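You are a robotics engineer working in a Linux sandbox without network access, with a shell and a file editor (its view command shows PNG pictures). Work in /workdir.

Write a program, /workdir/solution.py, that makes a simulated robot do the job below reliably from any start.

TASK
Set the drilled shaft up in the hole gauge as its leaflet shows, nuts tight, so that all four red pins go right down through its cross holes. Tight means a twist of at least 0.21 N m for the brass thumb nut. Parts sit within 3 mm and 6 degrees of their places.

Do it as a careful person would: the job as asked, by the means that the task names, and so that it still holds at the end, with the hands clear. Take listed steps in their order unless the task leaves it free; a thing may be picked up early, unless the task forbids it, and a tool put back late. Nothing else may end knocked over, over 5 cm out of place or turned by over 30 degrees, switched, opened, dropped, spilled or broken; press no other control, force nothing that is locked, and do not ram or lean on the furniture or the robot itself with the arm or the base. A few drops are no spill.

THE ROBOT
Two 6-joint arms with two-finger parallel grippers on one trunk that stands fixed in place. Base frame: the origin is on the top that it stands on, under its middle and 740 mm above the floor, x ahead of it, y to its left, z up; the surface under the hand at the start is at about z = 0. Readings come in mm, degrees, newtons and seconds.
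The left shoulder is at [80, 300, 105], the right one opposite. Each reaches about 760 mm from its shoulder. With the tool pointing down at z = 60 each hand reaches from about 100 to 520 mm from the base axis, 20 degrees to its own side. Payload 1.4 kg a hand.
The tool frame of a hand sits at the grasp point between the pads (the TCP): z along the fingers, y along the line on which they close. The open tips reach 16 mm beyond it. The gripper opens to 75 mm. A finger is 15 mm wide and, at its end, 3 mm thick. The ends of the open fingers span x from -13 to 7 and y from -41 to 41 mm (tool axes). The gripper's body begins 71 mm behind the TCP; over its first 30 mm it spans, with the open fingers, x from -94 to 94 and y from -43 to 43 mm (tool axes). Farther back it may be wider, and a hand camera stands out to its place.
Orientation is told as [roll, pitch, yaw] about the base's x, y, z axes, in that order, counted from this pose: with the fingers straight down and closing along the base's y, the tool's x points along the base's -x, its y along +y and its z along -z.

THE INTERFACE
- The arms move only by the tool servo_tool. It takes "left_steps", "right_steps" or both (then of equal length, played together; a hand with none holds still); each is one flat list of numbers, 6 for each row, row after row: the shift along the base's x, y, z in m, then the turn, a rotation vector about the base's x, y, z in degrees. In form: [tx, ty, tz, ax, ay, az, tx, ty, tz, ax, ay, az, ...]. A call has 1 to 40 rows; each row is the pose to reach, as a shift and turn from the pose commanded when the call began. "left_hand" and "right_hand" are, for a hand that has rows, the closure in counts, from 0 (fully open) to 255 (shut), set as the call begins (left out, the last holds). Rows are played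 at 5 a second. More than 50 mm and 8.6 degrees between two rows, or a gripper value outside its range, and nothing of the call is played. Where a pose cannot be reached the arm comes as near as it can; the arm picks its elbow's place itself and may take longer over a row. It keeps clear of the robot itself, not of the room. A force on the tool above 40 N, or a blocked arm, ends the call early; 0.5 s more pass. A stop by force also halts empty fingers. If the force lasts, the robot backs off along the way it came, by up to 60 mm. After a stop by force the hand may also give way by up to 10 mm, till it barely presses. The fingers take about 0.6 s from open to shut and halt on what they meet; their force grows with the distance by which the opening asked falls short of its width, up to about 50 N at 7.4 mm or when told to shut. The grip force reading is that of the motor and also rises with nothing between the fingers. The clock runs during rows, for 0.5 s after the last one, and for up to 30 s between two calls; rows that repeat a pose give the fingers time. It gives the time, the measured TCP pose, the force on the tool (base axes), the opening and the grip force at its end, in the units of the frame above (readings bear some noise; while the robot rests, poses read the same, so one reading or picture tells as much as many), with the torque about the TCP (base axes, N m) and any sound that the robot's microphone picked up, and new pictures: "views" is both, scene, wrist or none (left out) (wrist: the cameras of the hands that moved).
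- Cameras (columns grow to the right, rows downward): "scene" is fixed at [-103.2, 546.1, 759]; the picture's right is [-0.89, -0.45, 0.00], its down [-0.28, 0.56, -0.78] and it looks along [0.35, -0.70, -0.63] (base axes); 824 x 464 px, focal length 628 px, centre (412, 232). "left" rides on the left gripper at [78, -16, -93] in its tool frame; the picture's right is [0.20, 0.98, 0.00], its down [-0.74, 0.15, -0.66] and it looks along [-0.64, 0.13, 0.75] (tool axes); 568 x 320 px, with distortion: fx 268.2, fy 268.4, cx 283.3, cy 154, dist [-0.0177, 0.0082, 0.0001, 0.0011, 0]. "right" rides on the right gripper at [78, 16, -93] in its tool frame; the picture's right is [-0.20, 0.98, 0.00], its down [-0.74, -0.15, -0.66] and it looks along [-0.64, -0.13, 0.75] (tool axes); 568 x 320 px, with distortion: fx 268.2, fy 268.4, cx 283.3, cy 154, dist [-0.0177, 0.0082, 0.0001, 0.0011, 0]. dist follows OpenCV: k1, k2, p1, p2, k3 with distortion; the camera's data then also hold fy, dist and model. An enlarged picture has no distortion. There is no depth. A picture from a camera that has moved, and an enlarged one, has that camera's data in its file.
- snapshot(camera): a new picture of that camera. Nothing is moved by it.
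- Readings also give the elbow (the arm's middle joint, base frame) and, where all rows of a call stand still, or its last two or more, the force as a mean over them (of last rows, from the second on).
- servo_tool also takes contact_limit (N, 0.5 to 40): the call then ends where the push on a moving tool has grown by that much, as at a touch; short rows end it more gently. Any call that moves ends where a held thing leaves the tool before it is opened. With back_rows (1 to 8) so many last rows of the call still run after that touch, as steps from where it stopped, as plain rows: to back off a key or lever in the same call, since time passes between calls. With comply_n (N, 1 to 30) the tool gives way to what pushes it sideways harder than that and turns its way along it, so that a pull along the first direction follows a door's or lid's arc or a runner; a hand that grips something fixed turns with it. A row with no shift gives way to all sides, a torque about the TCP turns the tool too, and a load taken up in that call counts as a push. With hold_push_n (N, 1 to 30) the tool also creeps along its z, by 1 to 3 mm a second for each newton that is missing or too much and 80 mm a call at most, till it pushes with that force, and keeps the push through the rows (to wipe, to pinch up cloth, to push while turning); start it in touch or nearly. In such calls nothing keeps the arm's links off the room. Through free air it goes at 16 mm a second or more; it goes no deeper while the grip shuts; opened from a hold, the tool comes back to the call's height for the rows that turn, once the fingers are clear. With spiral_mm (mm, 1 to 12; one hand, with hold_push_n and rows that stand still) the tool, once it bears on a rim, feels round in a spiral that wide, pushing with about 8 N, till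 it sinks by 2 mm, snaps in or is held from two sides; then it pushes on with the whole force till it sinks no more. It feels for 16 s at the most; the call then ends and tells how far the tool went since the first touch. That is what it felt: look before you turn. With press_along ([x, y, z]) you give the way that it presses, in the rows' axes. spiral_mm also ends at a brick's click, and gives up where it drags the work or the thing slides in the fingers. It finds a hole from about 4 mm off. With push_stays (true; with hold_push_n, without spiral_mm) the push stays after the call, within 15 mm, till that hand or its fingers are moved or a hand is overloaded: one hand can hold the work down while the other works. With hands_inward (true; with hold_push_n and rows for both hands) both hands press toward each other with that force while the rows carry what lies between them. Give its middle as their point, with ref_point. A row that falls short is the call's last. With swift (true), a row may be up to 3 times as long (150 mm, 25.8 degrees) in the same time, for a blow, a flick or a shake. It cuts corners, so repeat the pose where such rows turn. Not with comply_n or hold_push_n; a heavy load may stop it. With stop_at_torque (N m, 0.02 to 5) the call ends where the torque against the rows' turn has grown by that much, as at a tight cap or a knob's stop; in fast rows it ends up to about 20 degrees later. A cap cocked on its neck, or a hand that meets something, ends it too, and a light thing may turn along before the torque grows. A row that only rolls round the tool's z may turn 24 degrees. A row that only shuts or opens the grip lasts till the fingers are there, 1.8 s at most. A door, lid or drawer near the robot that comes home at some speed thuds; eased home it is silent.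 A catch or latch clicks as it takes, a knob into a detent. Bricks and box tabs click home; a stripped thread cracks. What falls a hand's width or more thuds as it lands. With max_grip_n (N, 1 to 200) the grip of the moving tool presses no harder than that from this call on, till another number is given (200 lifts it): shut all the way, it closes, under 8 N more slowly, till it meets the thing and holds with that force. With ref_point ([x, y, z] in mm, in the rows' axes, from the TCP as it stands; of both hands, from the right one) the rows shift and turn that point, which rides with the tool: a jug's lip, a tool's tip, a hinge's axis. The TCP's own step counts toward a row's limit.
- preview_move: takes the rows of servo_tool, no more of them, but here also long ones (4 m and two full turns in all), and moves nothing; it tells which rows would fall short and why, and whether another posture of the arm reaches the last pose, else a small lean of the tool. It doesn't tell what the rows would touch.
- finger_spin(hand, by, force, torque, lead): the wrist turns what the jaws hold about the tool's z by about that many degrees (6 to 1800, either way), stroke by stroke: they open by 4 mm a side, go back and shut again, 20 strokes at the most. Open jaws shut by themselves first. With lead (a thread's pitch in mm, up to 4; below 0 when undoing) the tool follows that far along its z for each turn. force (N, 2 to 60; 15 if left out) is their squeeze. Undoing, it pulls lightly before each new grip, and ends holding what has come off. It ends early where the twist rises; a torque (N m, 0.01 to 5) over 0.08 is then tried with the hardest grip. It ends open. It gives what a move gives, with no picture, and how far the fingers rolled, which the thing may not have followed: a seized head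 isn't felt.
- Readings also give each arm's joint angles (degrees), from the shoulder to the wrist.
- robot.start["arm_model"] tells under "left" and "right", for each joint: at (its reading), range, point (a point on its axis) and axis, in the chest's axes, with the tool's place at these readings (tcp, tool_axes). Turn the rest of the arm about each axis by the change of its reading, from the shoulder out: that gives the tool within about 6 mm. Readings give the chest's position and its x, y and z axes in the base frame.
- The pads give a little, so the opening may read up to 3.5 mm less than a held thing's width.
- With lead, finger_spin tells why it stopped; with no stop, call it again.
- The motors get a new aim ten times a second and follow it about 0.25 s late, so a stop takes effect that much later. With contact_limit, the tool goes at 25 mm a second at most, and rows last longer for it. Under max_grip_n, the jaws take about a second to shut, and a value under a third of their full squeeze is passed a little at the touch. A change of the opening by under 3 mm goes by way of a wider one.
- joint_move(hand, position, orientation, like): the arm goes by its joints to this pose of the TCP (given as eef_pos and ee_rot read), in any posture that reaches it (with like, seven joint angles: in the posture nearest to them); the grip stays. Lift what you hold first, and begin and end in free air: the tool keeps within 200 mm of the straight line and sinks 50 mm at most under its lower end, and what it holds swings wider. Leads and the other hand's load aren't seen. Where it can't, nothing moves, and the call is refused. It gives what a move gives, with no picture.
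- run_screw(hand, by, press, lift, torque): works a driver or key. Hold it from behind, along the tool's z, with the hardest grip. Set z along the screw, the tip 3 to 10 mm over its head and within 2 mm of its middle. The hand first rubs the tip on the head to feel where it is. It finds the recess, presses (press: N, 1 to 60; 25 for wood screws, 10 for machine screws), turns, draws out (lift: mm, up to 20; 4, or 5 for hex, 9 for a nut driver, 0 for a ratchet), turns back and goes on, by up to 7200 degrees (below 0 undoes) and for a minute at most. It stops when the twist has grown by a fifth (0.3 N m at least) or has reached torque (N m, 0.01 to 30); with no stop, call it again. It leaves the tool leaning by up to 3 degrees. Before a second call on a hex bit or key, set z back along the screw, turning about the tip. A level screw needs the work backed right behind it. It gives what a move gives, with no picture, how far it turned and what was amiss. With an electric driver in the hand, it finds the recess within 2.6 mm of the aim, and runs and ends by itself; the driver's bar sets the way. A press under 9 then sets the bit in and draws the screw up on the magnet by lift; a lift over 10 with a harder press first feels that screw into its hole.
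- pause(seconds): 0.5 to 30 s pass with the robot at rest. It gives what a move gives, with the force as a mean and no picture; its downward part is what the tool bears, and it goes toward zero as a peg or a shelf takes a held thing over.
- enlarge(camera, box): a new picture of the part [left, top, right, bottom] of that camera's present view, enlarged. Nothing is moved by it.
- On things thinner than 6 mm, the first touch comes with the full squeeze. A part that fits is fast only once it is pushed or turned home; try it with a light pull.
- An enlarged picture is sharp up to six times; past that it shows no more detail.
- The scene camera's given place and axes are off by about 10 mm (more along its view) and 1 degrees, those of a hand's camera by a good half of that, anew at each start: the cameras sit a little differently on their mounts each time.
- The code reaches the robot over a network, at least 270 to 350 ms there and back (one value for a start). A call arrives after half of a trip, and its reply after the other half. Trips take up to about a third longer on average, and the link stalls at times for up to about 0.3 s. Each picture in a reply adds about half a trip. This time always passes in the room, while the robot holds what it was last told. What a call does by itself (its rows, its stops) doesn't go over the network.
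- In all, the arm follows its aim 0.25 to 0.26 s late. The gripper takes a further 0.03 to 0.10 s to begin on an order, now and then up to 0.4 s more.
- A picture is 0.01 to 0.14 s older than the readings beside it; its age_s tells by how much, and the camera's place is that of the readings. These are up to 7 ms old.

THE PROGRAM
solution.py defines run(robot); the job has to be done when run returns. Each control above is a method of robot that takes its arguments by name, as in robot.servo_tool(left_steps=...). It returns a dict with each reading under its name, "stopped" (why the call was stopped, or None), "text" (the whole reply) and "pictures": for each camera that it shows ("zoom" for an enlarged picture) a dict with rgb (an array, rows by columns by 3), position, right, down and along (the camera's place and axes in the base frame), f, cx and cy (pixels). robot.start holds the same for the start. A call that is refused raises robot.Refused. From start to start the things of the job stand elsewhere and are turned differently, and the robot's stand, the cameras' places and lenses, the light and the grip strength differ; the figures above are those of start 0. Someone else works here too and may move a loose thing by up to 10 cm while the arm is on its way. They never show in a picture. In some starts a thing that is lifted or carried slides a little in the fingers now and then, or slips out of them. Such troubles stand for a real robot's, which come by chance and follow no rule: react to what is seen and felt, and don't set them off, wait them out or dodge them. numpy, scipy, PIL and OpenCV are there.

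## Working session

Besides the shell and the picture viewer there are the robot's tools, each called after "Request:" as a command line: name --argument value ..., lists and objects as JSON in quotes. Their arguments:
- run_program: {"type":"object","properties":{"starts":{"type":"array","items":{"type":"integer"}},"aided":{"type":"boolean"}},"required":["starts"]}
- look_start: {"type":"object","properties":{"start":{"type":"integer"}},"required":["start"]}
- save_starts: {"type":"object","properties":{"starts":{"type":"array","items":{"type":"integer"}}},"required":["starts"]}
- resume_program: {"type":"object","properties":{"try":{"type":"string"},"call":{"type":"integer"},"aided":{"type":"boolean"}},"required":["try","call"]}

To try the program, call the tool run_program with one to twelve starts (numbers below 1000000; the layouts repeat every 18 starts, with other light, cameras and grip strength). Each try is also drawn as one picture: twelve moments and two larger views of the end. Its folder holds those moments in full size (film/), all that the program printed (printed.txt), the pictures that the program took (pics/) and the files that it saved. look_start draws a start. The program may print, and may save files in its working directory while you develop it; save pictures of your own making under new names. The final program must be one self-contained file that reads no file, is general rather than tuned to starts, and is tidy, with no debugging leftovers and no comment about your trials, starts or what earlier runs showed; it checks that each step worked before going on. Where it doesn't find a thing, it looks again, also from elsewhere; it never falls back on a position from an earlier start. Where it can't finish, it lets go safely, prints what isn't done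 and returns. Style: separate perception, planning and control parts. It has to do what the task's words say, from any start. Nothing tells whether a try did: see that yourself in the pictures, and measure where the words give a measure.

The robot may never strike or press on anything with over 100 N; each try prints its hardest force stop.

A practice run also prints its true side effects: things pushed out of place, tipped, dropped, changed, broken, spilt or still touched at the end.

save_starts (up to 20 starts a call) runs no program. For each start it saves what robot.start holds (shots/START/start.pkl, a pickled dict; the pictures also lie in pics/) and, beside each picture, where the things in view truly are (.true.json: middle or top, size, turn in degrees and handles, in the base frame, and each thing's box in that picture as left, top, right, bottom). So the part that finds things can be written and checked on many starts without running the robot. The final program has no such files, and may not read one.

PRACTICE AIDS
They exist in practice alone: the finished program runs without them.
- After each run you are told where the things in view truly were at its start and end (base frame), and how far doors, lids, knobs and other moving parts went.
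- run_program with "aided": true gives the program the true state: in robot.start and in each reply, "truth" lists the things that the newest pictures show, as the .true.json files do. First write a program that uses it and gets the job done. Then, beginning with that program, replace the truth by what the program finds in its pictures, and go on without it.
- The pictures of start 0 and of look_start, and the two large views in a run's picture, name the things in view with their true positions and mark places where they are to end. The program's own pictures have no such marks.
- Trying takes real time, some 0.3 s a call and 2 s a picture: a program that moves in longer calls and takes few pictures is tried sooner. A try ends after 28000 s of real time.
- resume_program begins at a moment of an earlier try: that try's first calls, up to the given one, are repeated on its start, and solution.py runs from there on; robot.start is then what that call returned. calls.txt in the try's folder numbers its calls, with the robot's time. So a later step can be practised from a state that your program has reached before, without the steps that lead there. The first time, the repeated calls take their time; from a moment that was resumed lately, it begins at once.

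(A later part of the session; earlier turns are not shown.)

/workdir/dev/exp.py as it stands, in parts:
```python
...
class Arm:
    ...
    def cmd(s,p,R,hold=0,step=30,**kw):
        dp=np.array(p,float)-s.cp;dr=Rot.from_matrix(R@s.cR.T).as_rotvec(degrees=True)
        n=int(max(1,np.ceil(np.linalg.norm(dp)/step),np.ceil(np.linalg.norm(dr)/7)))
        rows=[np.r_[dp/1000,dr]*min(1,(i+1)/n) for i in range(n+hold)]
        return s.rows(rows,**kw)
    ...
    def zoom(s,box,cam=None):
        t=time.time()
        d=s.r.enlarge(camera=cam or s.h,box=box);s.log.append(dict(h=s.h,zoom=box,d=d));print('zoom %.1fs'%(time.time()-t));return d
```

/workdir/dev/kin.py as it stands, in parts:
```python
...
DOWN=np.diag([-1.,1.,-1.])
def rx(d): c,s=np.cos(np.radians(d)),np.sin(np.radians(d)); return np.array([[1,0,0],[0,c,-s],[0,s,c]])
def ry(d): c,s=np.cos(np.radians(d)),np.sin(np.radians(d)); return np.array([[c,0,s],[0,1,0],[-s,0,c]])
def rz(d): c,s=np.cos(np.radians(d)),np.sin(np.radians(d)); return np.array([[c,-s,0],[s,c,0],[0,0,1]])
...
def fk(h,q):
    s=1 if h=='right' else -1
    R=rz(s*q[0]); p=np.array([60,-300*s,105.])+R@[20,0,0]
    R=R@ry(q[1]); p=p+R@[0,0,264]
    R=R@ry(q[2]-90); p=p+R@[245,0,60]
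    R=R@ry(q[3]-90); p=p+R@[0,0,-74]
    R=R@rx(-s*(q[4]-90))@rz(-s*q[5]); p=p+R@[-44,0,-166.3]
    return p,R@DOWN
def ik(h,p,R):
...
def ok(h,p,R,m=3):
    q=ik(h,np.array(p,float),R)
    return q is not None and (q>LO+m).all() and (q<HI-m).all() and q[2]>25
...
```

```bash
cd /workdir/runs/003_start11; head -90 printed.txt | cut -c1-170; ls pics
```

```text
t1.3(0.4s) cmd [ 330. -280.  150.] err [ 0.4 -0.6  0.3] [0.39 0.3  0.2 ] q [  3.9  -3.9 101.8  67.4  90.6   3.6] F [4.1, 0.0, 2.2] w 75.2 None
clock: 1.3
left_eef_pos: [395.7, 295.6, 111.8]
left_ee_rot: [-0.4, 1.3, 0.1]
left_ft_force: [0.2, -0.4, -0.1]
left_moment: [0.04, 0.04, 0.0]
left_gripper_width: 74.9
left_finger_force: 0.2
left_joint angles: [0.5, 25.3, 0.0, 76.8, 79.2, 89.5, 0.6]
left_elbow: [192.7, 298.7, 345.7]
right_eef_pos: [330.4, -280.6, 150.3]
right_ee_rot: [0.4, -14.7, 0.1]
right_ft_force: [4.1, 0.0, 2.2]
right_moment: [0.02, 0.04, 0.07]
right_gripper_width: 75.2
right_finger_force: 0.1
right_joint angles: [3.9, -3.9, 0.0, 101.8, 67.4, 90.6, 3.6]
right_elbow: [62.1, -302.5, 365.8]
right joints allow a turn about the tool's z of: [120.0, -130.0]
chest position: [-0.1, 0.2, 105.0]
chest axes: [[1.0, 0.0, 0.0], [0.0, 1.0, 0.0], [0.0, 0.0, 1.0]]
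t3.9(1.6s) cmd [300. -60. 130.] err [-2.9 -1.7 -0.1] [0.08 0.35 0.25] q [45.  10.2 91.5 64.9 95.9 24.1] F [-0.7, -2.7, -2.3] w 75.2 None
clock: 3.9
left_eef_pos: [395.7, 295.7, 111.8]
left_ee_rot: [-0.4, 1.3, 0.1]
left_ft_force: [0.4, 0.5, 1.0]
left_moment: [-0.01, -0.01, 0.03]
left_gripper_width: 74.9
left_finger_force: 0.0
left_joint angles: [0.5, 25.3, 0.0, 76.8, 79.2, 89.5, 0.6]
left_elbow: [192.7, 298.7, 345.7]
right_eef_pos: [297.1, -61.7, 129.9]
right_ee_rot: [0.2, -14.7, 20.2]
right_ft_force: [-0.7, -2.7, -2.3]
right_moment: [0.01, -0.01, 0.02]
right_gripper_width: 75.2
right_finger_force: 0.1
right_joint angles: [45.0, 10.2, 0.0, 91.5, 64.9, 95.9, 24.1]
right_elbow: [108.1, -254.7, 367.4]
right joints allow a turn about the tool's z of: [90.0, -150.0]
chest position: [-0.1, 0.2, 105.0]
chest axes: [[1.0, 0.0, 0.0], [0.0, 1.0, 0.0], [0.0, 0.0, 1.0]]
t5.9(0.5s) cmd [300. -60. 130.] err [-2.7 -1.5  0.1] [0.08 0.35 0.25] q [45.  10.3 91.4 64.8 95.9 24.1] F [-1.5, -2.3, -1.6] w 75.2 None
zoom 0.4s
t7.5(0.6s) cmd [301. -60. 130.] err [-3.5 -1.5  0.1] [0.08 0.35 0.25] q [45.  10.3 91.4 64.8 95.9 24.1] F [-1.7, -2.0, -0.7] w 75.2 None
t8.6(0.3s) cmd [302. -60. 130.] err [-3.7 -1.6  0. ] [0.08 0.35 0.15] q [44.9 10.4 91.2 64.8 95.9 24.1] F [-2.7, -2.1, -1.4] w 75.2 None
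t9.6(0.3s) cmd [303. -60. 130.] err [-3.8 -1.  -0.2] [0.08 0.35 0.15] q [44.8 10.7 91.  64.9 95.9 24.1] F [-2.8, -3.7, -2.1] w 75.2 None
t10.8(0.7s) cmd [304. -60. 130.] err [-3.7 -0.7  0. ] [0.2  0.29 0.08] q [44.7 10.8 90.8 64.9 95.9 24.1] F [-2.3, -2.4, -1.8] w 75.2 None
t11.8(0.4s) cmd [305. -60. 130.] err [-3.6 -0.5  0.1] [ 0.11  0.25 -0.05] q [44.6 11.  90.6 64.9 95.9 24. ] F [-1.8, -2.4, -1.3] w 75.2 None
t12.9(0.5s) cmd [306. -60. 130.] err [-3.7 -0.5 -0.2] [ 0.11  0.25 -0.05] q [44.6 11.1 90.4 64.9 95.9 23.9] F [-2.6, -2.2, -2.2] w 75.2 None
t14.0(0.4s) cmd [305. -60. 130.] err [-2.8 -0.4 -0.1] [ 0.11  0.25 -0.05] q [44.6 11.1 90.4 64.9 95.9 23.9] F [-2.2, -1.4, -1.2] w 75.2 None
t15.0(0.4s) cmd [304. -60. 130.] err [-2.  -0.2  0. ] [0.11 0.25 0.05] q [44.6 11.1 90.4 64.9 95.9 23.9] F [-1.2, -0.7, -0.5] w 75.2 None
t16.1(0.7s) cmd [303. -60. 130.] err [-1.4  0.2  0.1] [0.15 0.16 0.05] q [44.7 11.1 90.4 64.9 95.9 23.9] F [0.2, -0.5, -0.4] w 75.2 None
t17.1(0.5s) cmd [302. -60. 130.] err [-0.9  0.7  0.2] [0.15 0.16 0.15] q [44.8 11.1 90.4 64.8 95.9 24. ] F [0.5, 0.9, -0.3] w 75.2 None
t18.2(0.5s) cmd [301. -60. 130.] err [0.1 0.6 0.1] [0.15 0.16 0.15] q [44.8 11.1 90.4 64.8 95.9 23.9] F [1.2, 1.3, 0.9] w 75.2 None
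t19.3(0.5s) cmd [300. -60. 130.] err [0.9 0.7 0.2] [0.15 0.16 0.25] q [44.9 11.  90.5 64.8 95.9 24. ] F [2.3, 0.9, 1.1] w 75.2 None
t20.4(0.5s) cmd [299. -60. 130.] err [1.7 0.8 0.2] [0.15 0.16 0.25] q [44.9 11.  90.5 64.8 95.9 24. ] F [1.7, 0.6, 0.8] w 75.2 None
t21.5(0.7s) cmd [298. -60. 130.] err [ 1.7  0.9 -0.4] [0.11 0.25 0.45] q [45.1 11.  90.6 64.8 95.9 24. ] F [2.9, 2.7, 1.8] w 75.2 None
t22.6(0.4s) cmd [298. -59. 130.] err [ 1.3  0.3 -0.5] [0.08 0.35 0.45] q [45.2 11.  90.6 64.8 96.  24.1] F [1.0, -0.2, 0.0] w 75.2 None
t23.6(0.4s) cmd [298. -58. 130.] err [ 0.6  0.2 -0.7] [0.08 0.35 0.45] q [45.3 11.  90.6 64.8 95.9 24.1] F [0.7, 0.9, 1.1] w 75.2 None
t24.7(0.4s) cmd [298. -57. 130.] err [ 0.5 -0.7 -0.7] [0.08 0.35 0.45] q [45.3 11.  90.6 64.8 96.  24.2] F [0.2, -0.5, 1.0] w 75.2 None
t25.8(0.4s) cmd [298. -56. 130.] err [-0.4 -1.  -0.6] [0.17 0.38 0.48] q [45.5 11.  90.6 64.8 96.  24.4] F [1.6, -0.8, 0.5] w 75.2 None
t26.8(0.7s) cmd [298. -55. 130.] err [-1.4 -0.8 -0.4] [0.11 0.25 0.45] q [45.8 11.  90.6 64.8 96.  24.6] F [-0.4, -1.1, -1.2] w 75.2 None
t27.9(0.3s) cmd [298. -54. 130.] err [-1.4 -1.7 -0.3] [0.2  0.29 0.48] q [45.8 11.  90.6 64.8 96.  24.6] F [-0.4, -1.4, -0.7] w 75.2 None
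t29.0(0.3s) cmd [298. -55. 130.] err [-1.4 -0.7 -0.3] [0.2  0.29 0.48] q [45.8 11.  90.6 64.9 96.  24.6] F [-0.6, -0.6, -0.9] w 75.2 None
t30.1(0.4s) cmd [298. -56. 130.] err [-1.3  0.2 -0.2] [0.2  0.29 0.48] q [45.8 11.  90.6 64.9 96.  24.6] F [-1.0, -0.6, 0.1] w 75.2 None
t31.1(0.5s) cmd [298. -57. 130.] err [-0.3  0.2 -0.3] [0.2  0.29 0.38] q [45.6 11.  90.6 64.8 96.  24.5] F [0.2, 0.7, -0.8] w 75.2 None
t32.2(0.7s) cmd [298. -58. 130.] err [-0.4  1.3 -0.3] [0.2  0.29 0.38] q [45.6 11.  90.6 64.9 96.  24.5] F [0.3, 0.6, 0.6] w 75.2 None
t33.3(0.5s) cmd [298. -59. 130.] err [-0.2  2.1 -0.3] [0.11 0.25 0.35] q [45.5 11.  90.6 64.8 96.  24.5] F [0.3, 0.2, 0.2] w 75.2 None
t34.3(0.4s) cmd [298. -60. 130.] err [ 0.   2.8 -0.3] [0.11 0.25 0.25] q [45.5 11.  90.6 64.8 96.  24.5] F [1.7, 2.0, 0.7] w 75.2 None
t35.4(0.5s) cmd [298. -61. 130.] err [-0.1  3.3 -0.7] [0.08 0.35 0.15] q [45.4 11.  90.7 64.8 96.  24.5] F [2.0, 1.6, 0.1] w 75.2 None
t36.5(0.4s) cmd [298. -62. 130.] err [-0.3  3.1 -1.9] [-0.08  0.5   0.13] q [45.3 11.  90.9 64.8 96.  24.5] F [1.2, 3.3, 2.0] w 75.2 None
t37.6(0.7s) cmd [298. -62. 131.] err [-0.3  3.  -2.9] [-0.08  0.5   0.13] q [45.3 11.  90.9 64.8 96.  24.5] F [0.3, 1.1, 1.4] w 75.2 None
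t38.7(0.4s) cmd [298. -62. 132.] err [-0.3  3.  -3.8] [-0.08  0.5   0.13] q [45.3 11.  90.9 64.9 96.  24.5] F [-0.9, 1.1, -0.9] w 75.2 None
t39.7(0.4s) cmd [298. -62. 133.] err [-0.3  2.9 -4.8] [-0.08  0.5   0.13] q [45.3 11.  90.9 64.9 96.  24.5] F [0.6, 0.7, 0.7] w 75.2 None
t40.8(0.5s) cmd [298. -62. 134.] err [-0.6  2.6 -5.7] [-0.21  0.56  0.1 ] q [45.3 11.  90.9 65.  96.  24.5] F [-0.1, 1.4, 0.2] w 75.2 None
t41.9(0.3s) cmd [298. -62. 135.] err [-1.4  1.7 -6.6] [-0.37  0.72  0.07] q [45.3 11.  90.9 65.3 96.  24.5] F [-0.4, 0.0, -1.4] w 75.2 None
t43.0(0.7s) cmd [298. -62. 136.] err [-2.1  1.2 -6.4] [-0.4   0.81  0.07] q [45.3 10.8 90.8 65.6 96.  24.5] F [-2.1, -0.5, -1.9] w 75.2 None
t44.0(0.4s) cmd [298. -62. 135.] err [-2.   1.1 -5.3] [-0.4   0.81  0.07] q [45.2 10.8 90.9 65.5 96.  24.5] F [0.1, 2.0, 0.7] w 75.2 None
t45.1(0.4s) cmd [298. -62. 134.] err [-2.   1.2 -4.3] [-0.4   0.81  0.07] q [45.3 10.8 90.8 65.5 96.  24.5] F [0.5, 1.5, -0.3] w 75.2 None
t46.1(0.4s) cmd [298. -62. 133.] err [-1.9  1.3 -3.3] [-0.37  0.72  0.07] q [45.3 10.8 90.9 65.5 96.  24.5] F [1.6, 1.4, 1.2] w 75.2 None
t47.2(0.4s) cmd [298. -62. 132.] err [-1.5  1.5 -2.6] [-0.24  0.66  0.1 ] q [45.2 10.8 90.9 65.3 96.  24.5] F [1.2, 1.5, 1.4] w 75.2 None
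t48.3(0.7s) cmd [298. -62. 131.] err [-1.5  1.5 -1.6] [-0.24  0.66  0.1 ] q [45.2 10.8 90.9 65.3 96.  24.5] F [0.0, 2.2, 1.0] w 75.2 None
t49.3(0.4s) cmd [298. -62. 130.] err [-1.3  1.8 -1. ] [-0.21  0.56  0.1 ] q [45.3 10.8 91.  65.1 96.1 24.5] F [2.4, 2.7, 1.8] w 75.2 None
t50.4(0.5s) cmd [298. -62. 129.] err [-1.6  1.6 -2. ] [-0.24  0.66  0.1 ] q [45.2 10.7 91.5 64.8 96.  24.5] F [-0.9, 1.0, -0.2] w 75.2 None
t51.4(0.5s) cmd [298. -62. 128.] err [-1.   1.9 -0.9] [-0.08  0.5   0.03] q [45.2 10.7 91.5 64.6 96.1 24.5] F [2.6, 2.6, 0.9] w 75.2 None
t52.9(1.1s) cmd [300. -60. 110.] err [-3.   0.   0.5] [0.2  0.1  0.63] q [43.6 14.4 90.6 67.6 96.6 42.6] F [-1.6, -1.4, -0.7] w 75.2 None
t55.1(1.4s) cmd [300. -60. 110.] err [-2.3 -0.5  0.1] [-0.   0.1  0.4] q [43.5 14.6 90.5 67.7 96.7 42.7] F [-1.3, -2.4, -1.3] w 0.1 None
zoom 0.5s
t57.7(1.2s) cmd [300. -60. 110.] err [-2.  -0.6  0.2] [0.1  0.1  0.32] q [43.4 14.6 90.4 67.7 96.7 42.7] F [-2.3, -1.5, -1.6] w 16.2 None
000_left.json
000_left.png
000_right.json
000_right.png
000_scene.json
000_scene.png
002_right.json
002_right.png
002_scene.json
002_scene.png
004_zoom.json
004_zoom.png
055_right.json
055_right.png
057_right.json
057_right.png
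058_zoom.json
058_zoom.png
059_right.json
059_right.png
060_zoom.json
060_zoom.png
061_right.json
061_right.png
063_zoom.json
063_zoom.png
064_right.json
064_right.png
065_zoom.json
065_zoom.png
066_right.json
066_right.png
067_zoom.json
067_zoom.png
069_right.json
069_right.png
070_zoom.json
070_zoom.png
```

```bash
cd /workdir; cat > dev/mont.py <<'EOF'
import sys
from PIL import Image,ImageDraw
def mont(files,out,cols=2,scale=1):
    ims=[Image.open(f).convert('RGB') for f in files]
    ims=[i.resize((int(i.width*scale),int(i.height*scale)),Image.LANCZOS) if scale!=1 else i for i in ims]
    w=max(i.width for i in ims);h=max(i.height for i in ims)
    W=Image.new('RGB',(w*cols,h*((len(ims)+cols-1)//cols)))
    for k,i in enumerate(ims):
        W.paste(i,((k%cols)*w,(k//cols)*h)); ImageDraw.Draw(W).text(((k%cols)*w+3,(k//cols)*h+3),files[k].split('/')[-1],fill=(255,0,255))
    W.save(out)
if __name__=='__main__':
    mont(sys.argv[4:],'/workdir/pics/'+sys.argv[1]+'.png',int(sys.argv[2]),float(sys.argv[3]))
EOF
cd runs/003_start11/pics; python3 /workdir/dev/mont.py a 2 1 002_right.png 002_scene.png 004_zoom.png 055_right.png 058_zoom.png 060_zoom.png 063_zoom.png 070_zoom.png; cat 058_zoom.json
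```

```text
{"position": [204.6, -44.7, 188.8], "right": [0.194, 0.9803, 0.0369], "down": [0.6154, -0.1509, 0.7736], "along": [0.7639, -0.1274, -0.6326], "f": 531.9, "cx": 283.0, "cy": 167.4, "age_s": 0.042}
```

View /workdir/pics/a.png

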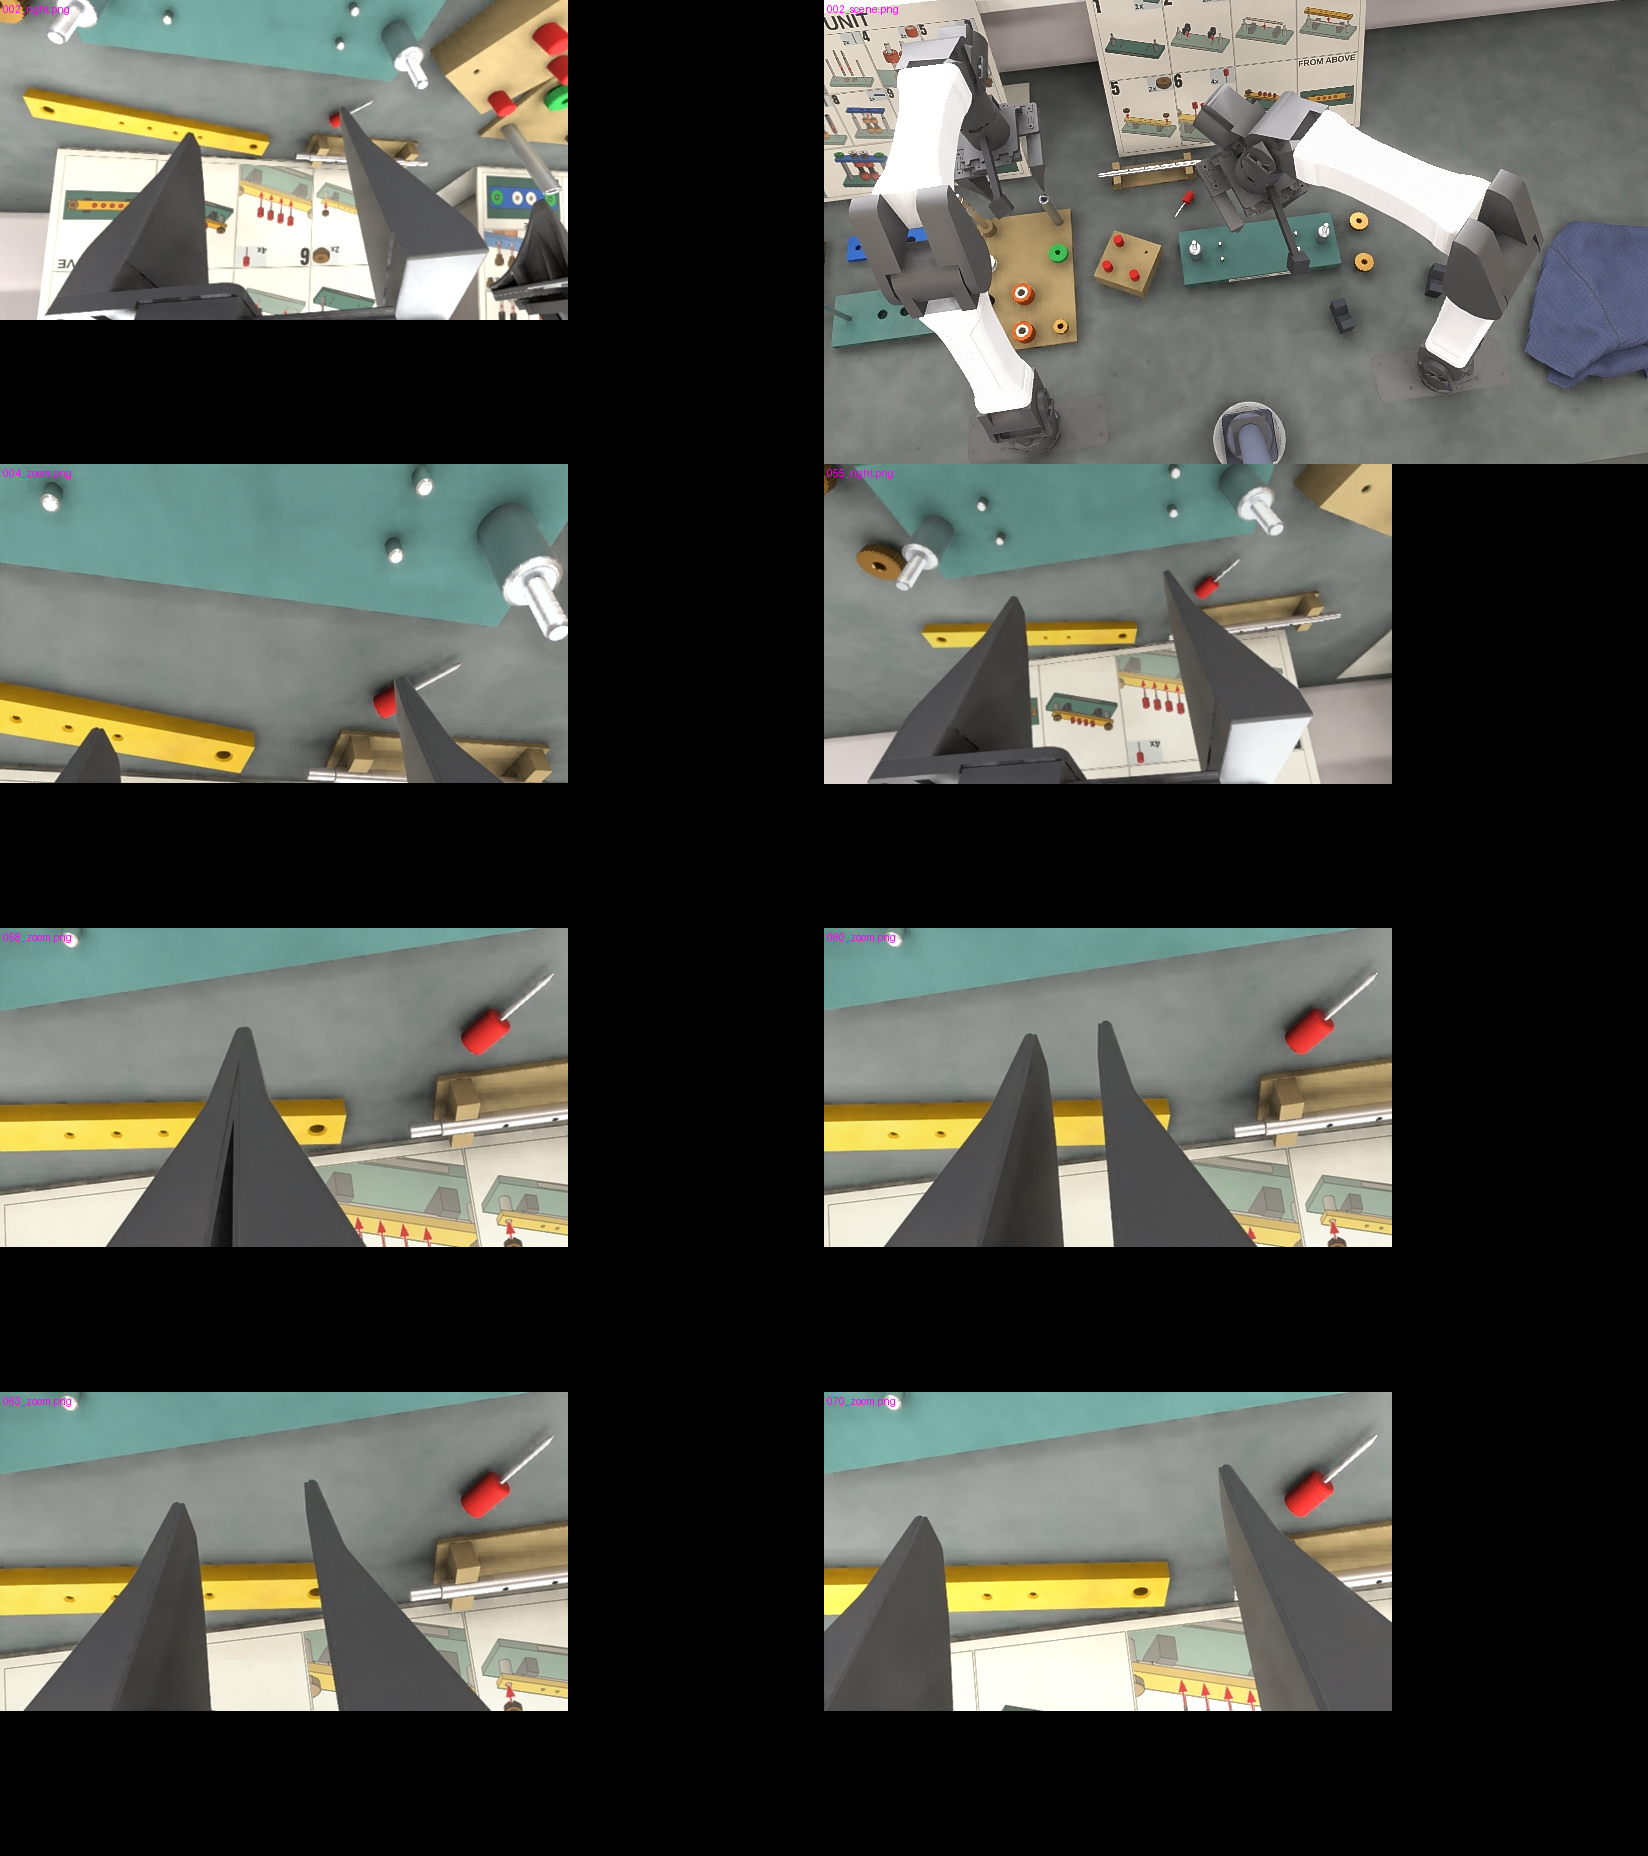

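```bash
cd /workdir; cat >> dev/exp.py <<'EOF'
def jcmd(a,q,hold=0,**kw):
    """joint-space straight line"""
    q0=ik(a.h,a.cp,a.cR)
    for n in range(1,41):
        P=[fk(a.h,q0+(q-q0)*i/n) for i in range(n+1)]
        if all(np.linalg.norm(P[i+1][0]-P[i][0])<35 and Rot.from_matrix(P[i+1][1]@P[i][1].T).magnitude()<0.13 for i in range(n)): break
    rows=[np.r_[(p-a.cp)/1000,Rot.from_matrix(R@a.cR.T).as_rotvec(degrees=True)] for p,R in P[1:]]
    return a.rows(rows+[rows[-1]]*hold,**kw)
def proj(pic,X):
    X=np.atleast_2d(X)-pic['position'];z=X@pic['along']
    return np.c_[X@pic['right']/z*pic['f']+pic['cx'],X@pic['down']/z*pic['f']+pic['cy']]
EOF
cat > solution.py <<'EOF'
import sys
sys.path.insert(0,'/workdir/dev')
from exp import *
def run(robot):
    log=[]
    a=Arm(robot,'right',log)
    R=ry(-15)@DOWN
    d=a.cmd([330,-280,150],R)
    # joint hysteresis
    q=ik('right',np.array([290,-100,130.]),rz(20)@R)
    jcmd(a,q)
    sg=np.array([1,1,-1,1,1,1.])
    print('HYST')
    for k in list(np.arange(0,2.01,.2))+list(np.arange(1.8,-2.01,-.2))+list(np.arange(-1.8,0.01,.2)):
        jcmd(a,q+sg*k); print('   k %.1f'%k,a.q-q, ik('right',a.p,a.R)-q)
    sc=robot.start['pictures']['scene']
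    for q in ([20,-10,110,-10,160,0],[20,-10,110,-10,160,-90],[20,-10,110,-10,160,90],[20,-10,110,-10,20,0]):
        jcmd(a,np.array(q,float))
        for c in (0,255):
            a.cmd(a.cp,a.cR,right_hand=c,hold=3,views='scene')
            u=proj(sc,a.p-60*a.R[:,2])[0]
            a.zoom([int(u[0]-150),int(u[1]-85),int(u[0]+150),int(u[1]+85)],'scene')
            u=proj(sc,a.p-20*a.R[:,2])[0]
            a.zoom([int(u[0]-71),int(u[1]-40),int(u[0]+71),int(u[1]+40)],'scene')
    pickle.dump(log,open('log.pkl','wb'))
EOF
cd dev; python3 -c "
from kin import *
for q in ([20,-10,110,-10,160,0],[20,-10,110,-10,160,-90],[20,-10,110,-10,160,90],[20,-10,110,-10,20,0]): print(fk('right',q))"
```

```text
(array([ 448.67, -324.84,  337.53]), array([[-0.  ,  0.77,  0.64],
       [-0.  ,  0.64, -0.77],
       [-1.  , -0.  , -0.  ]]))
(array([ 414.96, -353.12,  381.53]), array([[-0.77,  0.  ,  0.64],
       [-0.64,  0.  , -0.77],
       [-0.  , -1.  , -0.  ]]))
(array([ 482.37, -296.55,  381.53]), array([[ 0.77,  0.  ,  0.64],
       [ 0.64,  0.  , -0.77],
       [-0.  ,  1.  , -0.  ]]))
(array([341.77, -31.14, 337.53]), array([[-0., -1.,  0.],
       [-0.,  0.,  1.],
       [-1.,  0., -0.]]))
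```

```bash
cd /workdir; sed -i 's/for q in (\[20,-10,110,-10,160,0\].*:/for q in ([20,-10,110,-10,20,0],[20,-10,110,-10,20,90],[20,-10,110,-10,20,-90]):/' solution.py; grep -n "for q in" solution.py
```

```text
17:    for q in ([20,-10,110,-10,20,0],[20,-10,110,-10,20,90],[20,-10,110,-10,20,-90]):
```

Request:
run_program --starts '[11]'

```text
start 11: the program crashed; ended at 76 s after 60 calls; force stops 0; side effects: none; picture: runs/004_start11/film.png
truly, at the start (base frame, mm): vee block middle [159.0, -168.0, 15.0], turned -79.0 degrees; vee block middle [193.0, -325.0, 15.0], turned 65.0 degrees; drilled shaft middle [450.0, 94.0, 21.0], turned -89.0 degrees; gauge bar middle [434.0, -146.0, 6.0], turned 80.0 degrees; check pin middle [279.0, 176.0, 30.0], turned 63.0 degrees; check pin middle [318.0, 156.0, 30.0], turned 63.0 degrees; check pin middle [259.0, 137.0, 30.0], turned 63.0 degrees; check pin middle [383.0, 51.0, 7.0], turned 51.0 degrees; brass thumb nut middle [240.0, -221.0, 8.0], turned 164.0 degrees; brass thumb nut middle [310.0, -228.0, 8.0], turned 129.0 degrees; long pillar middle [382.0, 256.0, 52.0], turned 90.0 degrees; roller shaft middle [382.0, 368.0, 75.0], turned 90.0 degrees; thumb nut middle [322.0, 256.0, 16.0], turned 90.0 degrees; toothed pulley middle [322.0, 368.0, 15.0], turned 90.0 degrees; kitting board middle [292.0, 312.0, 17.0], turned -90.0 degrees; feed roller middle [262.0, 312.0, 19.0], turned 90.0 degrees
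truly, at the end (base frame, mm): vee block middle [159.0, -168.0, 15.0], turned -79.0 degrees; vee block middle [193.0, -325.0, 15.0], turned 65.0 degrees; drilled shaft middle [450.0, 94.0, 21.0], turned -89.0 degrees; gauge bar middle [434.0, -146.0, 6.0], turned 80.0 degrees; check pin middle [279.0, 176.0, 30.0], turned 63.0 degrees; check pin middle [318.0, 156.0, 30.0], turned 63.0 degrees; check pin middle [259.0, 137.0, 30.0], turned 63.0 degrees; check pin middle [383.0, 51.0, 7.0], turned 51.0 degrees; brass thumb nut middle [240.0, -221.0, 8.0], turned 164.0 degrees; brass thumb nut middle [310.0, -228.0, 8.0], turned 129.0 degrees; long pillar middle [382.0, 256.0, 52.0], turned 90.0 degrees; roller shaft middle [382.0, 368.0, 75.0], turned 90.0 degrees; thumb nut middle [322.0, 256.0, 16.0], turned 90.0 degrees; toothed pulley middle [322.0, 368.0, 15.0], turned 90.0 degrees; kitting board middle [292.0, 312.0, 17.0], turned -90.0 degrees; feed roller middle [262.0, 312.0, 19.0], turned 90.0 degrees
19.7] F [-1.7, -2.3, -0.9] w 75.2 None
   k -0.2 [-0.65 -0.67  0.79 -0.48 -0.93 -0.69] [-0.64 -0.67  0.87 -0.53 -0.93 -0.74]
t47.4(0.5s) cmd [ 290. -100.  130.] err [-1.2 -1.  -0.3] [0.73 0.26 0.31] q [ 40.6   2.4 100.3  62.9  94.4  19.9] F [-0.9, -1.3, -1.4] w 75.2 None
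   k -0.0 [-0.45 -0.67  0.79 -0.48 -0.93 -0.49] [-0.41 -0.61  0.73 -0.44 -0.88 -0.52]
t51.2(1.7s) cmd [341.77 -31.14 337.53] err [ 2.23  1.34 -0.33] [-0.09  0.9  -0.3 ] q [ 20.1  -9.5 109.5  -9.8  20.4   0.7] F [1.8, 1.1, 1.6] w 75.2 None
t53.0(1.5s) cmd [341.77 -31.14 337.53] err [ 2.33  1.34 -0.33] [-0.1   0.89 -0.3 ] q [ 20.1  -9.5 109.5  -9.8  20.4   0.6] F [1.8, 0.4, 1.1] w 75.2 None
zoom 0.7s
zoom 0.7s
t56.3(1.6s) cmd [341.77 -31.14 337.53] err [ 2.23  1.54 -0.23] [-0.01  0.1  -0.2 ] q [ 20.2  -9.5 109.7 -10.1  20.3   0.1] F [1.8, 1.9, 1.1] w 0.1 None
zoom 0.8s
zoom 0.7s
t61.0(1.6s) cmd [297.77 -31.14 381.53] err [ 2.13  1.44 -2.03] [-0.2 -0.4 -0.2] q [ 20.1  -9.6 109.8  -9.8  20.3  89.2] F [0.5, 0.4, -0.7] w 0.1 None
t63.1(1.5s) cmd [297.77 -31.14 381.53] err [ 2.23  1.44 -2.13] [-0.2  0.  -0.2] q [ 20.1  -9.6 109.8  -9.6  20.3  89.4] F [1.5, 0.0, -0.7] w 75.2 None
zoom 0.8s
zoom 0.7s
t66.4(1.4s) cmd [297.77 -31.14 381.53] err [ 2.13  1.44 -1.03] [ 0.1 -0.  -0.2] q [ 20.1  -9.6 110.1 -10.8  20.3  90.3] F [1.8, 0.5, 0.3] w 0.0 None
zoom 0.8s
zoom 0.8s
t73.6(2.6s) cmd [385.77 -31.14 381.53] err [ 1.43  0.94 -2.13] [-0.   0.7  0. ] q [ 20.1  -9.7 110.1 -10.2  20.1 -89.4] F [0.6, 0.1, 0.4] w 0.0 None
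t75.7(1.6s) cmd [385.77 -31.14 381.53] err [ 0.93  1.34 -0.73] [ 0.1  0.2 -0. ] q [ 20.2  -9.7 110.1 -10.7  20.2 -89.5] F [1.6, -0.2, 1.6] w 74.5 None
Traceback (most recent call last):
  File "solution.py", line 22, in run
    a.zoom([int(u[0]-150),int(u[1]-85),int(u[0]+150),int(u[1]+85)],'scene')
    ~~~~~~^^^^^^^^^^^^^^^^^^^^^^^^^^^^^^^^^^^^^^^^^^^^^^^^^^^^^^^^^^^^^^^^^
  File "/workdir/dev/exp.py", line 25, in zoom
    d=s.r.enlarge(camera=cam or s.h,box=box);s.log.append(dict(h=s.h,zoom=box,d=d));print('zoom %.1fs'%(time.time()-t));return d
Refused: -45 is not a number from 0 to 464
```

```bash
cd /workdir/runs/004_start11; grep "  k " printed.txt | cut -c1-170; cd pics; ls *zoom.png;  python3 /workdir/dev/mont.py a 2 1 *zoom.png
```

```text
   k 0.0 [ 0.15 -0.47  0.89  0.22 -0.23 -0.09] [ 0.22 -0.5   0.83  0.23 -0.23 -0.03]
   k 0.2 [ 0.15 -0.37  0.69  0.22 -0.33 -0.09] [ 0.16 -0.33  0.69  0.19 -0.24 -0.08]
   k 0.4 [ 0.25 -0.07  0.29  0.22 -0.23  0.01] [ 0.28 -0.01  0.24  0.33 -0.21  0.03]
   k 0.6 [0.45 0.13 0.09 0.42 0.17 0.21] [ 0.46  0.16 -0.03  0.46  0.14  0.21]
   k 0.8 [ 0.55  0.13 -0.01  0.42  0.17  0.31] [0.56 0.07 0.1  0.3  0.11 0.3 ]
   k 1.0 [ 1.05  0.53 -0.31  0.72  0.87  0.81] [ 1.14  0.54 -0.26  0.62  0.93  0.8 ]
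   k 1.2 [ 1.05  0.53 -0.41  0.72  0.87  0.81] [ 1.1   0.59 -0.4   0.69  0.85  0.86]
   k 1.4 [ 1.05  0.73 -0.51  0.82  0.87  0.91] [ 1.12  0.75 -0.45  0.81  0.9   1.  ]
   k 1.6 [ 1.15  0.83 -0.71  0.92  0.87  1.11] [ 1.12  0.86 -0.71  0.93  0.83  1.09]
   k 1.8 [ 1.55  1.53 -1.31  1.62  1.27  1.61] [ 1.6   1.48 -1.23  1.54  1.21  1.63]
   k 2.0 [ 1.75  1.53 -1.31  1.52  1.47  1.51] [ 1.82  1.48 -1.26  1.58  1.53  1.64]
   k 1.8 [ 1.75  1.53 -1.31  1.52  1.47  1.61] [ 1.82  1.51 -1.29  1.58  1.53  1.64]
   k 1.6 [ 1.55  1.53 -1.31  1.52  1.37  1.51] [ 1.61  1.49 -1.28  1.55  1.42  1.53]
   k 1.4 [ 1.45  1.53 -1.31  1.62  1.37  1.51] [ 1.48  1.52 -1.32  1.55  1.41  1.5 ]
   k 1.2 [ 1.25  1.53 -1.31  1.52  1.27  1.51] [ 1.24  1.5  -1.3   1.52  1.33  1.56]
   k 1.0 [ 1.25  1.53 -1.31  1.52  1.27  1.51] [ 1.24  1.5  -1.3   1.52  1.33  1.56]
   k 0.8 [ 0.95  1.43 -1.11  0.72  1.27  1.11] [ 1.01  1.43 -1.16  0.78  1.3   1.18]
   k 0.6 [ 0.95  1.43 -1.11  0.72  1.27  1.11] [ 1.    1.41 -1.12  0.75  1.29  1.17]
   k 0.4 [ 0.55  1.03 -0.81  0.62  0.87  0.71] [ 0.55  1.03 -0.82  0.64  0.82  0.71]
   k 0.2 [ 0.55  0.93 -0.81  0.62  0.87  0.71] [ 0.56  0.93 -0.75  0.57  0.86  0.71]
   k 0.0 [ 0.15  0.73 -0.41  0.22  0.47  0.21] [ 0.18  0.76 -0.44  0.28  0.47  0.23]
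   k -0.2 [ 0.05  0.63 -0.41  0.22  0.37  0.11] [ 0.03  0.66 -0.49  0.28  0.37  0.08]
   k -0.4 [-0.05  0.23 -0.01  0.02  0.17  0.11] [-0.07  0.25 -0.01  0.03  0.15  0.15]
   k -0.6 [-0.35  0.03  0.09 -0.08 -0.23 -0.29] [-0.38  0.06  0.07 -0.1  -0.2  -0.26]
   k -0.8 [-0.55  0.03  0.19 -0.18 -0.23 -0.39] [-0.51  0.09  0.08 -0.15 -0.23 -0.39]
   k -1.0 [-0.85 -0.17  0.19 -0.18 -0.53 -0.69] [-0.88 -0.21  0.19 -0.19 -0.57 -0.77]
   k -1.2 [-1.05 -0.17  0.19 -0.18 -0.63 -0.89] [-1.04 -0.23  0.23 -0.22 -0.61 -0.93]
   k -1.4 [-1.25 -0.87  1.09 -1.08 -0.83 -0.89] [-1.27 -0.85  1.12 -1.08 -0.8  -0.92]
   k -1.6 [-1.45 -0.87  1.29 -1.38 -1.23 -1.29] [-1.44 -0.87  1.2  -1.27 -1.18 -1.28]
   k -1.8 [-1.55 -1.07  1.29 -1.38 -1.23 -1.29] [-1.48 -1.1   1.27 -1.33 -1.19 -1.24]
   k -2.0 [-1.85 -1.27  1.59 -1.58 -1.63 -1.69] [-1.86 -1.3   1.57 -1.59 -1.69 -1.71]
   k -1.8 [-1.85 -1.27  1.59 -1.58 -1.63 -1.69] [-1.87 -1.32  1.58 -1.59 -1.7  -1.73]
   k -1.6 [-1.65 -1.27  1.59 -1.48 -1.53 -1.59] [-1.64 -1.3   1.58 -1.53 -1.47 -1.59]
   k -1.4 [-1.55 -1.27  1.59 -1.48 -1.53 -1.59] [-1.58 -1.31  1.59 -1.54 -1.49 -1.64]
   k -1.2 [-1.55 -1.27  1.59 -1.48 -1.53 -1.59] [-1.52 -1.3   1.58 -1.53 -1.47 -1.57]
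   k -1.0 [-1.25 -1.27  1.49 -1.08 -1.43 -1.59] [-1.25 -1.24  1.49 -1.15 -1.38 -1.57]
   k -0.8 [-1.05 -1.27  1.49 -1.08 -1.43 -1.49] [-1.04 -1.32  1.55 -1.12 -1.36 -1.47]
   k -0.6 [-0.75 -1.07  1.39 -0.98 -1.03 -0.99] [-0.77 -1.02  1.39 -0.94 -1.02 -0.99]
   k -0.4 [-0.75 -0.97  1.29 -0.78 -0.93 -0.99] [-0.77 -0.99  1.27 -0.85 -1.02 -0.98]
   k -0.2 [-0.65 -0.67  0.79 -0.48 -0.93 -0.69] [-0.64 -0.67  0.87 -0.53 -0.93 -0.74]
   k -0.0 [-0.45 -0.67  0.79 -0.48 -0.93 -0.49] [-0.41 -0.61  0.73 -0.44 -0.88 -0.52]
055_zoom.png
056_zoom.png
058_zoom.png
059_zoom.png
062_zoom.png
063_zoom.png
065_zoom.png
066_zoom.png
```

View /workdir/pics/a.png

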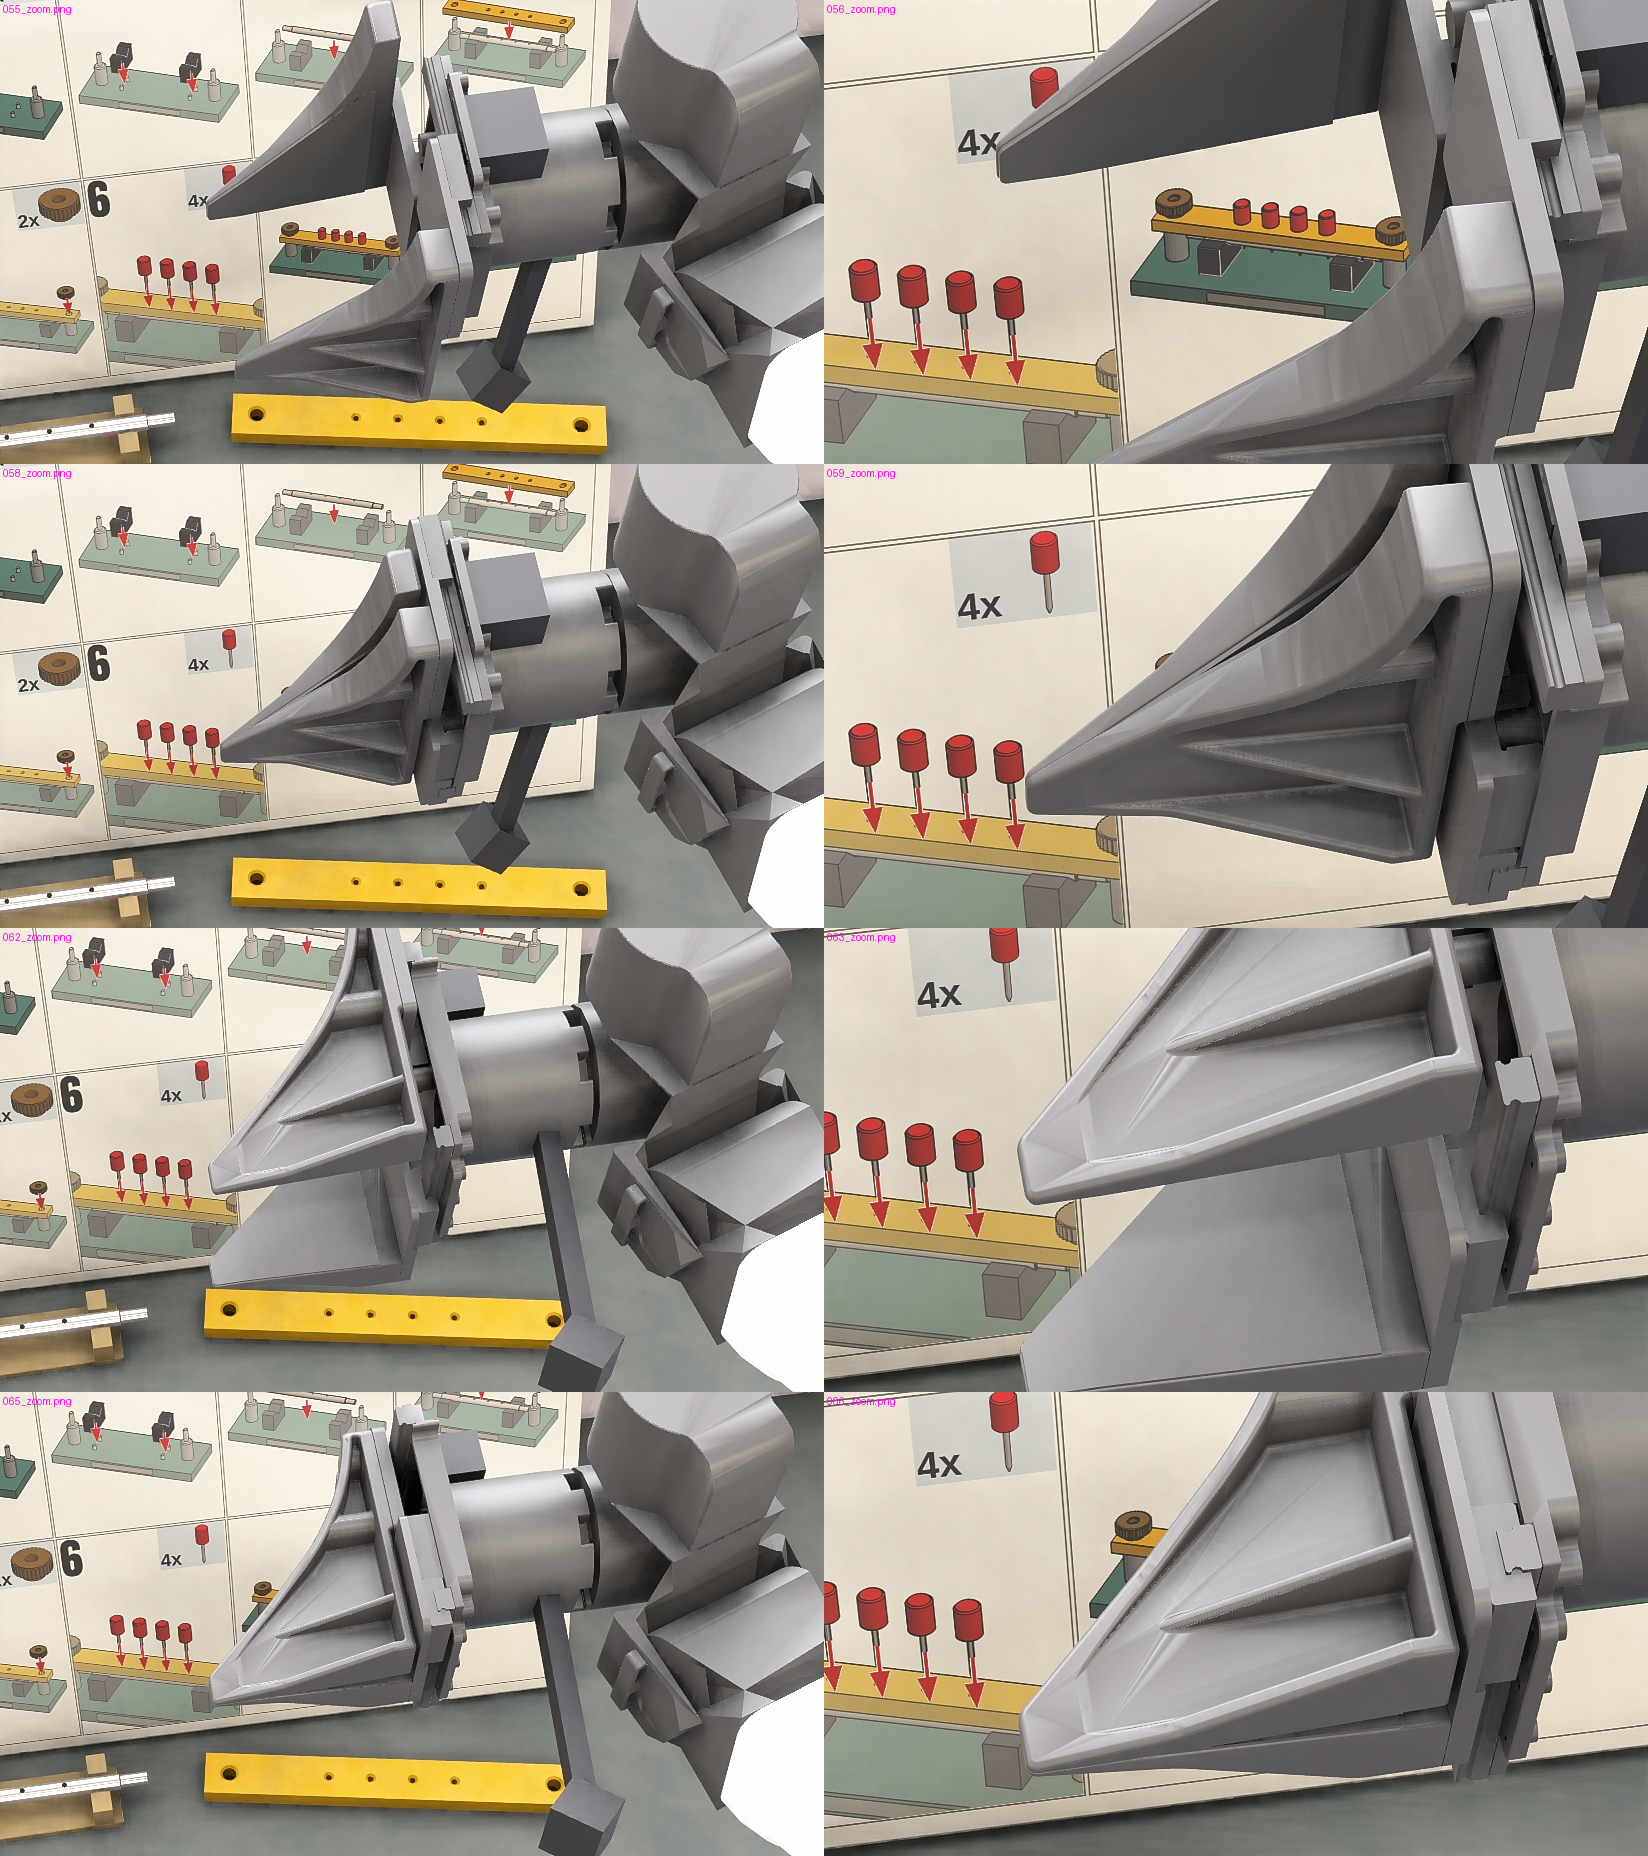

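```bash
cd /workdir; cat >> dev/exp.py <<'EOF'
CAM={'right':(np.array([77.6,16.1,-93.4]),np.array([[-0.203,0.979,0.0],[-0.738,-0.153,-0.657],[-0.643,-0.133,0.754]]).T),
     'left':(np.array([77.6,-16.1,-93.4]),np.array([[0.203,0.979,0.0],[-0.738,0.153,-0.657],[-0.643,0.133,0.754]]).T)}
def lookpose(h,target,R,dist,up=0.25):
    c,M=CAM[h]; ray=R@(M@[0,-up,1]); ray/=np.linalg.norm(ray)
    return np.array(target)-ray*dist-R@c
EOF
cat > solution.py <<'EOF'
import sys
sys.path.insert(0,'/workdir/dev')
from exp import *
def run(robot):
    log=[]
    ys={11:-60,4:-60,0:-360,12:-10}
    sc=robot.start['pictures']['scene']['position']
    import glob
    for s in ys:
        if np.allclose(pickle.load(open(f'/workdir/shots/{s}/start.pkl','rb'))['pictures']['scene']['position'],sc,atol=.1): by=ys[s]
    rng=np.random.default_rng(1)
    for h in ('right','left'):
        if h=='left' and by<-200: continue
        a=Arm(robot,h,log); s=1 if h=='right' else -1
        a.cmd([330,-280*s,190],ry(-20)@DOWN)
        n=0
        while n<(36 if h=='right' else 24):
            R=rz(rng.uniform(-110,110))@ry(rng.uniform(-35,25))@rx(rng.uniform(-20,20))@DOWN
            p=lookpose(h,[287,by+rng.uniform(-30,30),15],R,rng.uniform(190,300))
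            if not ok(h,p,R,5) or p[2]<135 or p[0]>400 or p[0]<150 or p[1]>170: continue
            if min((p+R@v)[2] for v in ([94,0,-80],[-94,0,-71],[0,60,-71],[0,-60,-71]))<130: continue
            q=ik(h,p,R); q0=ik(h,a.cp,a.cR)
            if min(fk(h,q0+(q-q0)*t)[0][2] for t in np.linspace(0,1,9))<125: continue
            if max(fk(h,q0+(q-q0)*t)[0][0] for t in np.linspace(0,1,9))>420: continue
            d=jcmd(a,q,hold=2,views='wrist'); n+=1
            if n%4==0 and h=='right':
                for y in (-85,85):
                    u=proj(d['pictures'][h],[287,by+y,35])[0]
                    u=np.clip(u,[95,54],[568-95,320-54]).astype(int)
                    a.zoom([int(u[0]-94),int(u[1]-53),int(u[0]+94),int(u[1]+53)])
        jcmd(a,np.array([-10,-10,95,60,90,0.]))
        for c in (0,100,180,255):
            a.cmd(a.cp,a.cR,hold=4,views='wrist',**{h+'_hand':c})
            a.zoom([142,70,426,230])
    pickle.dump(log,open('log.pkl','wb'))
EOF
```

```text
(no output)
```

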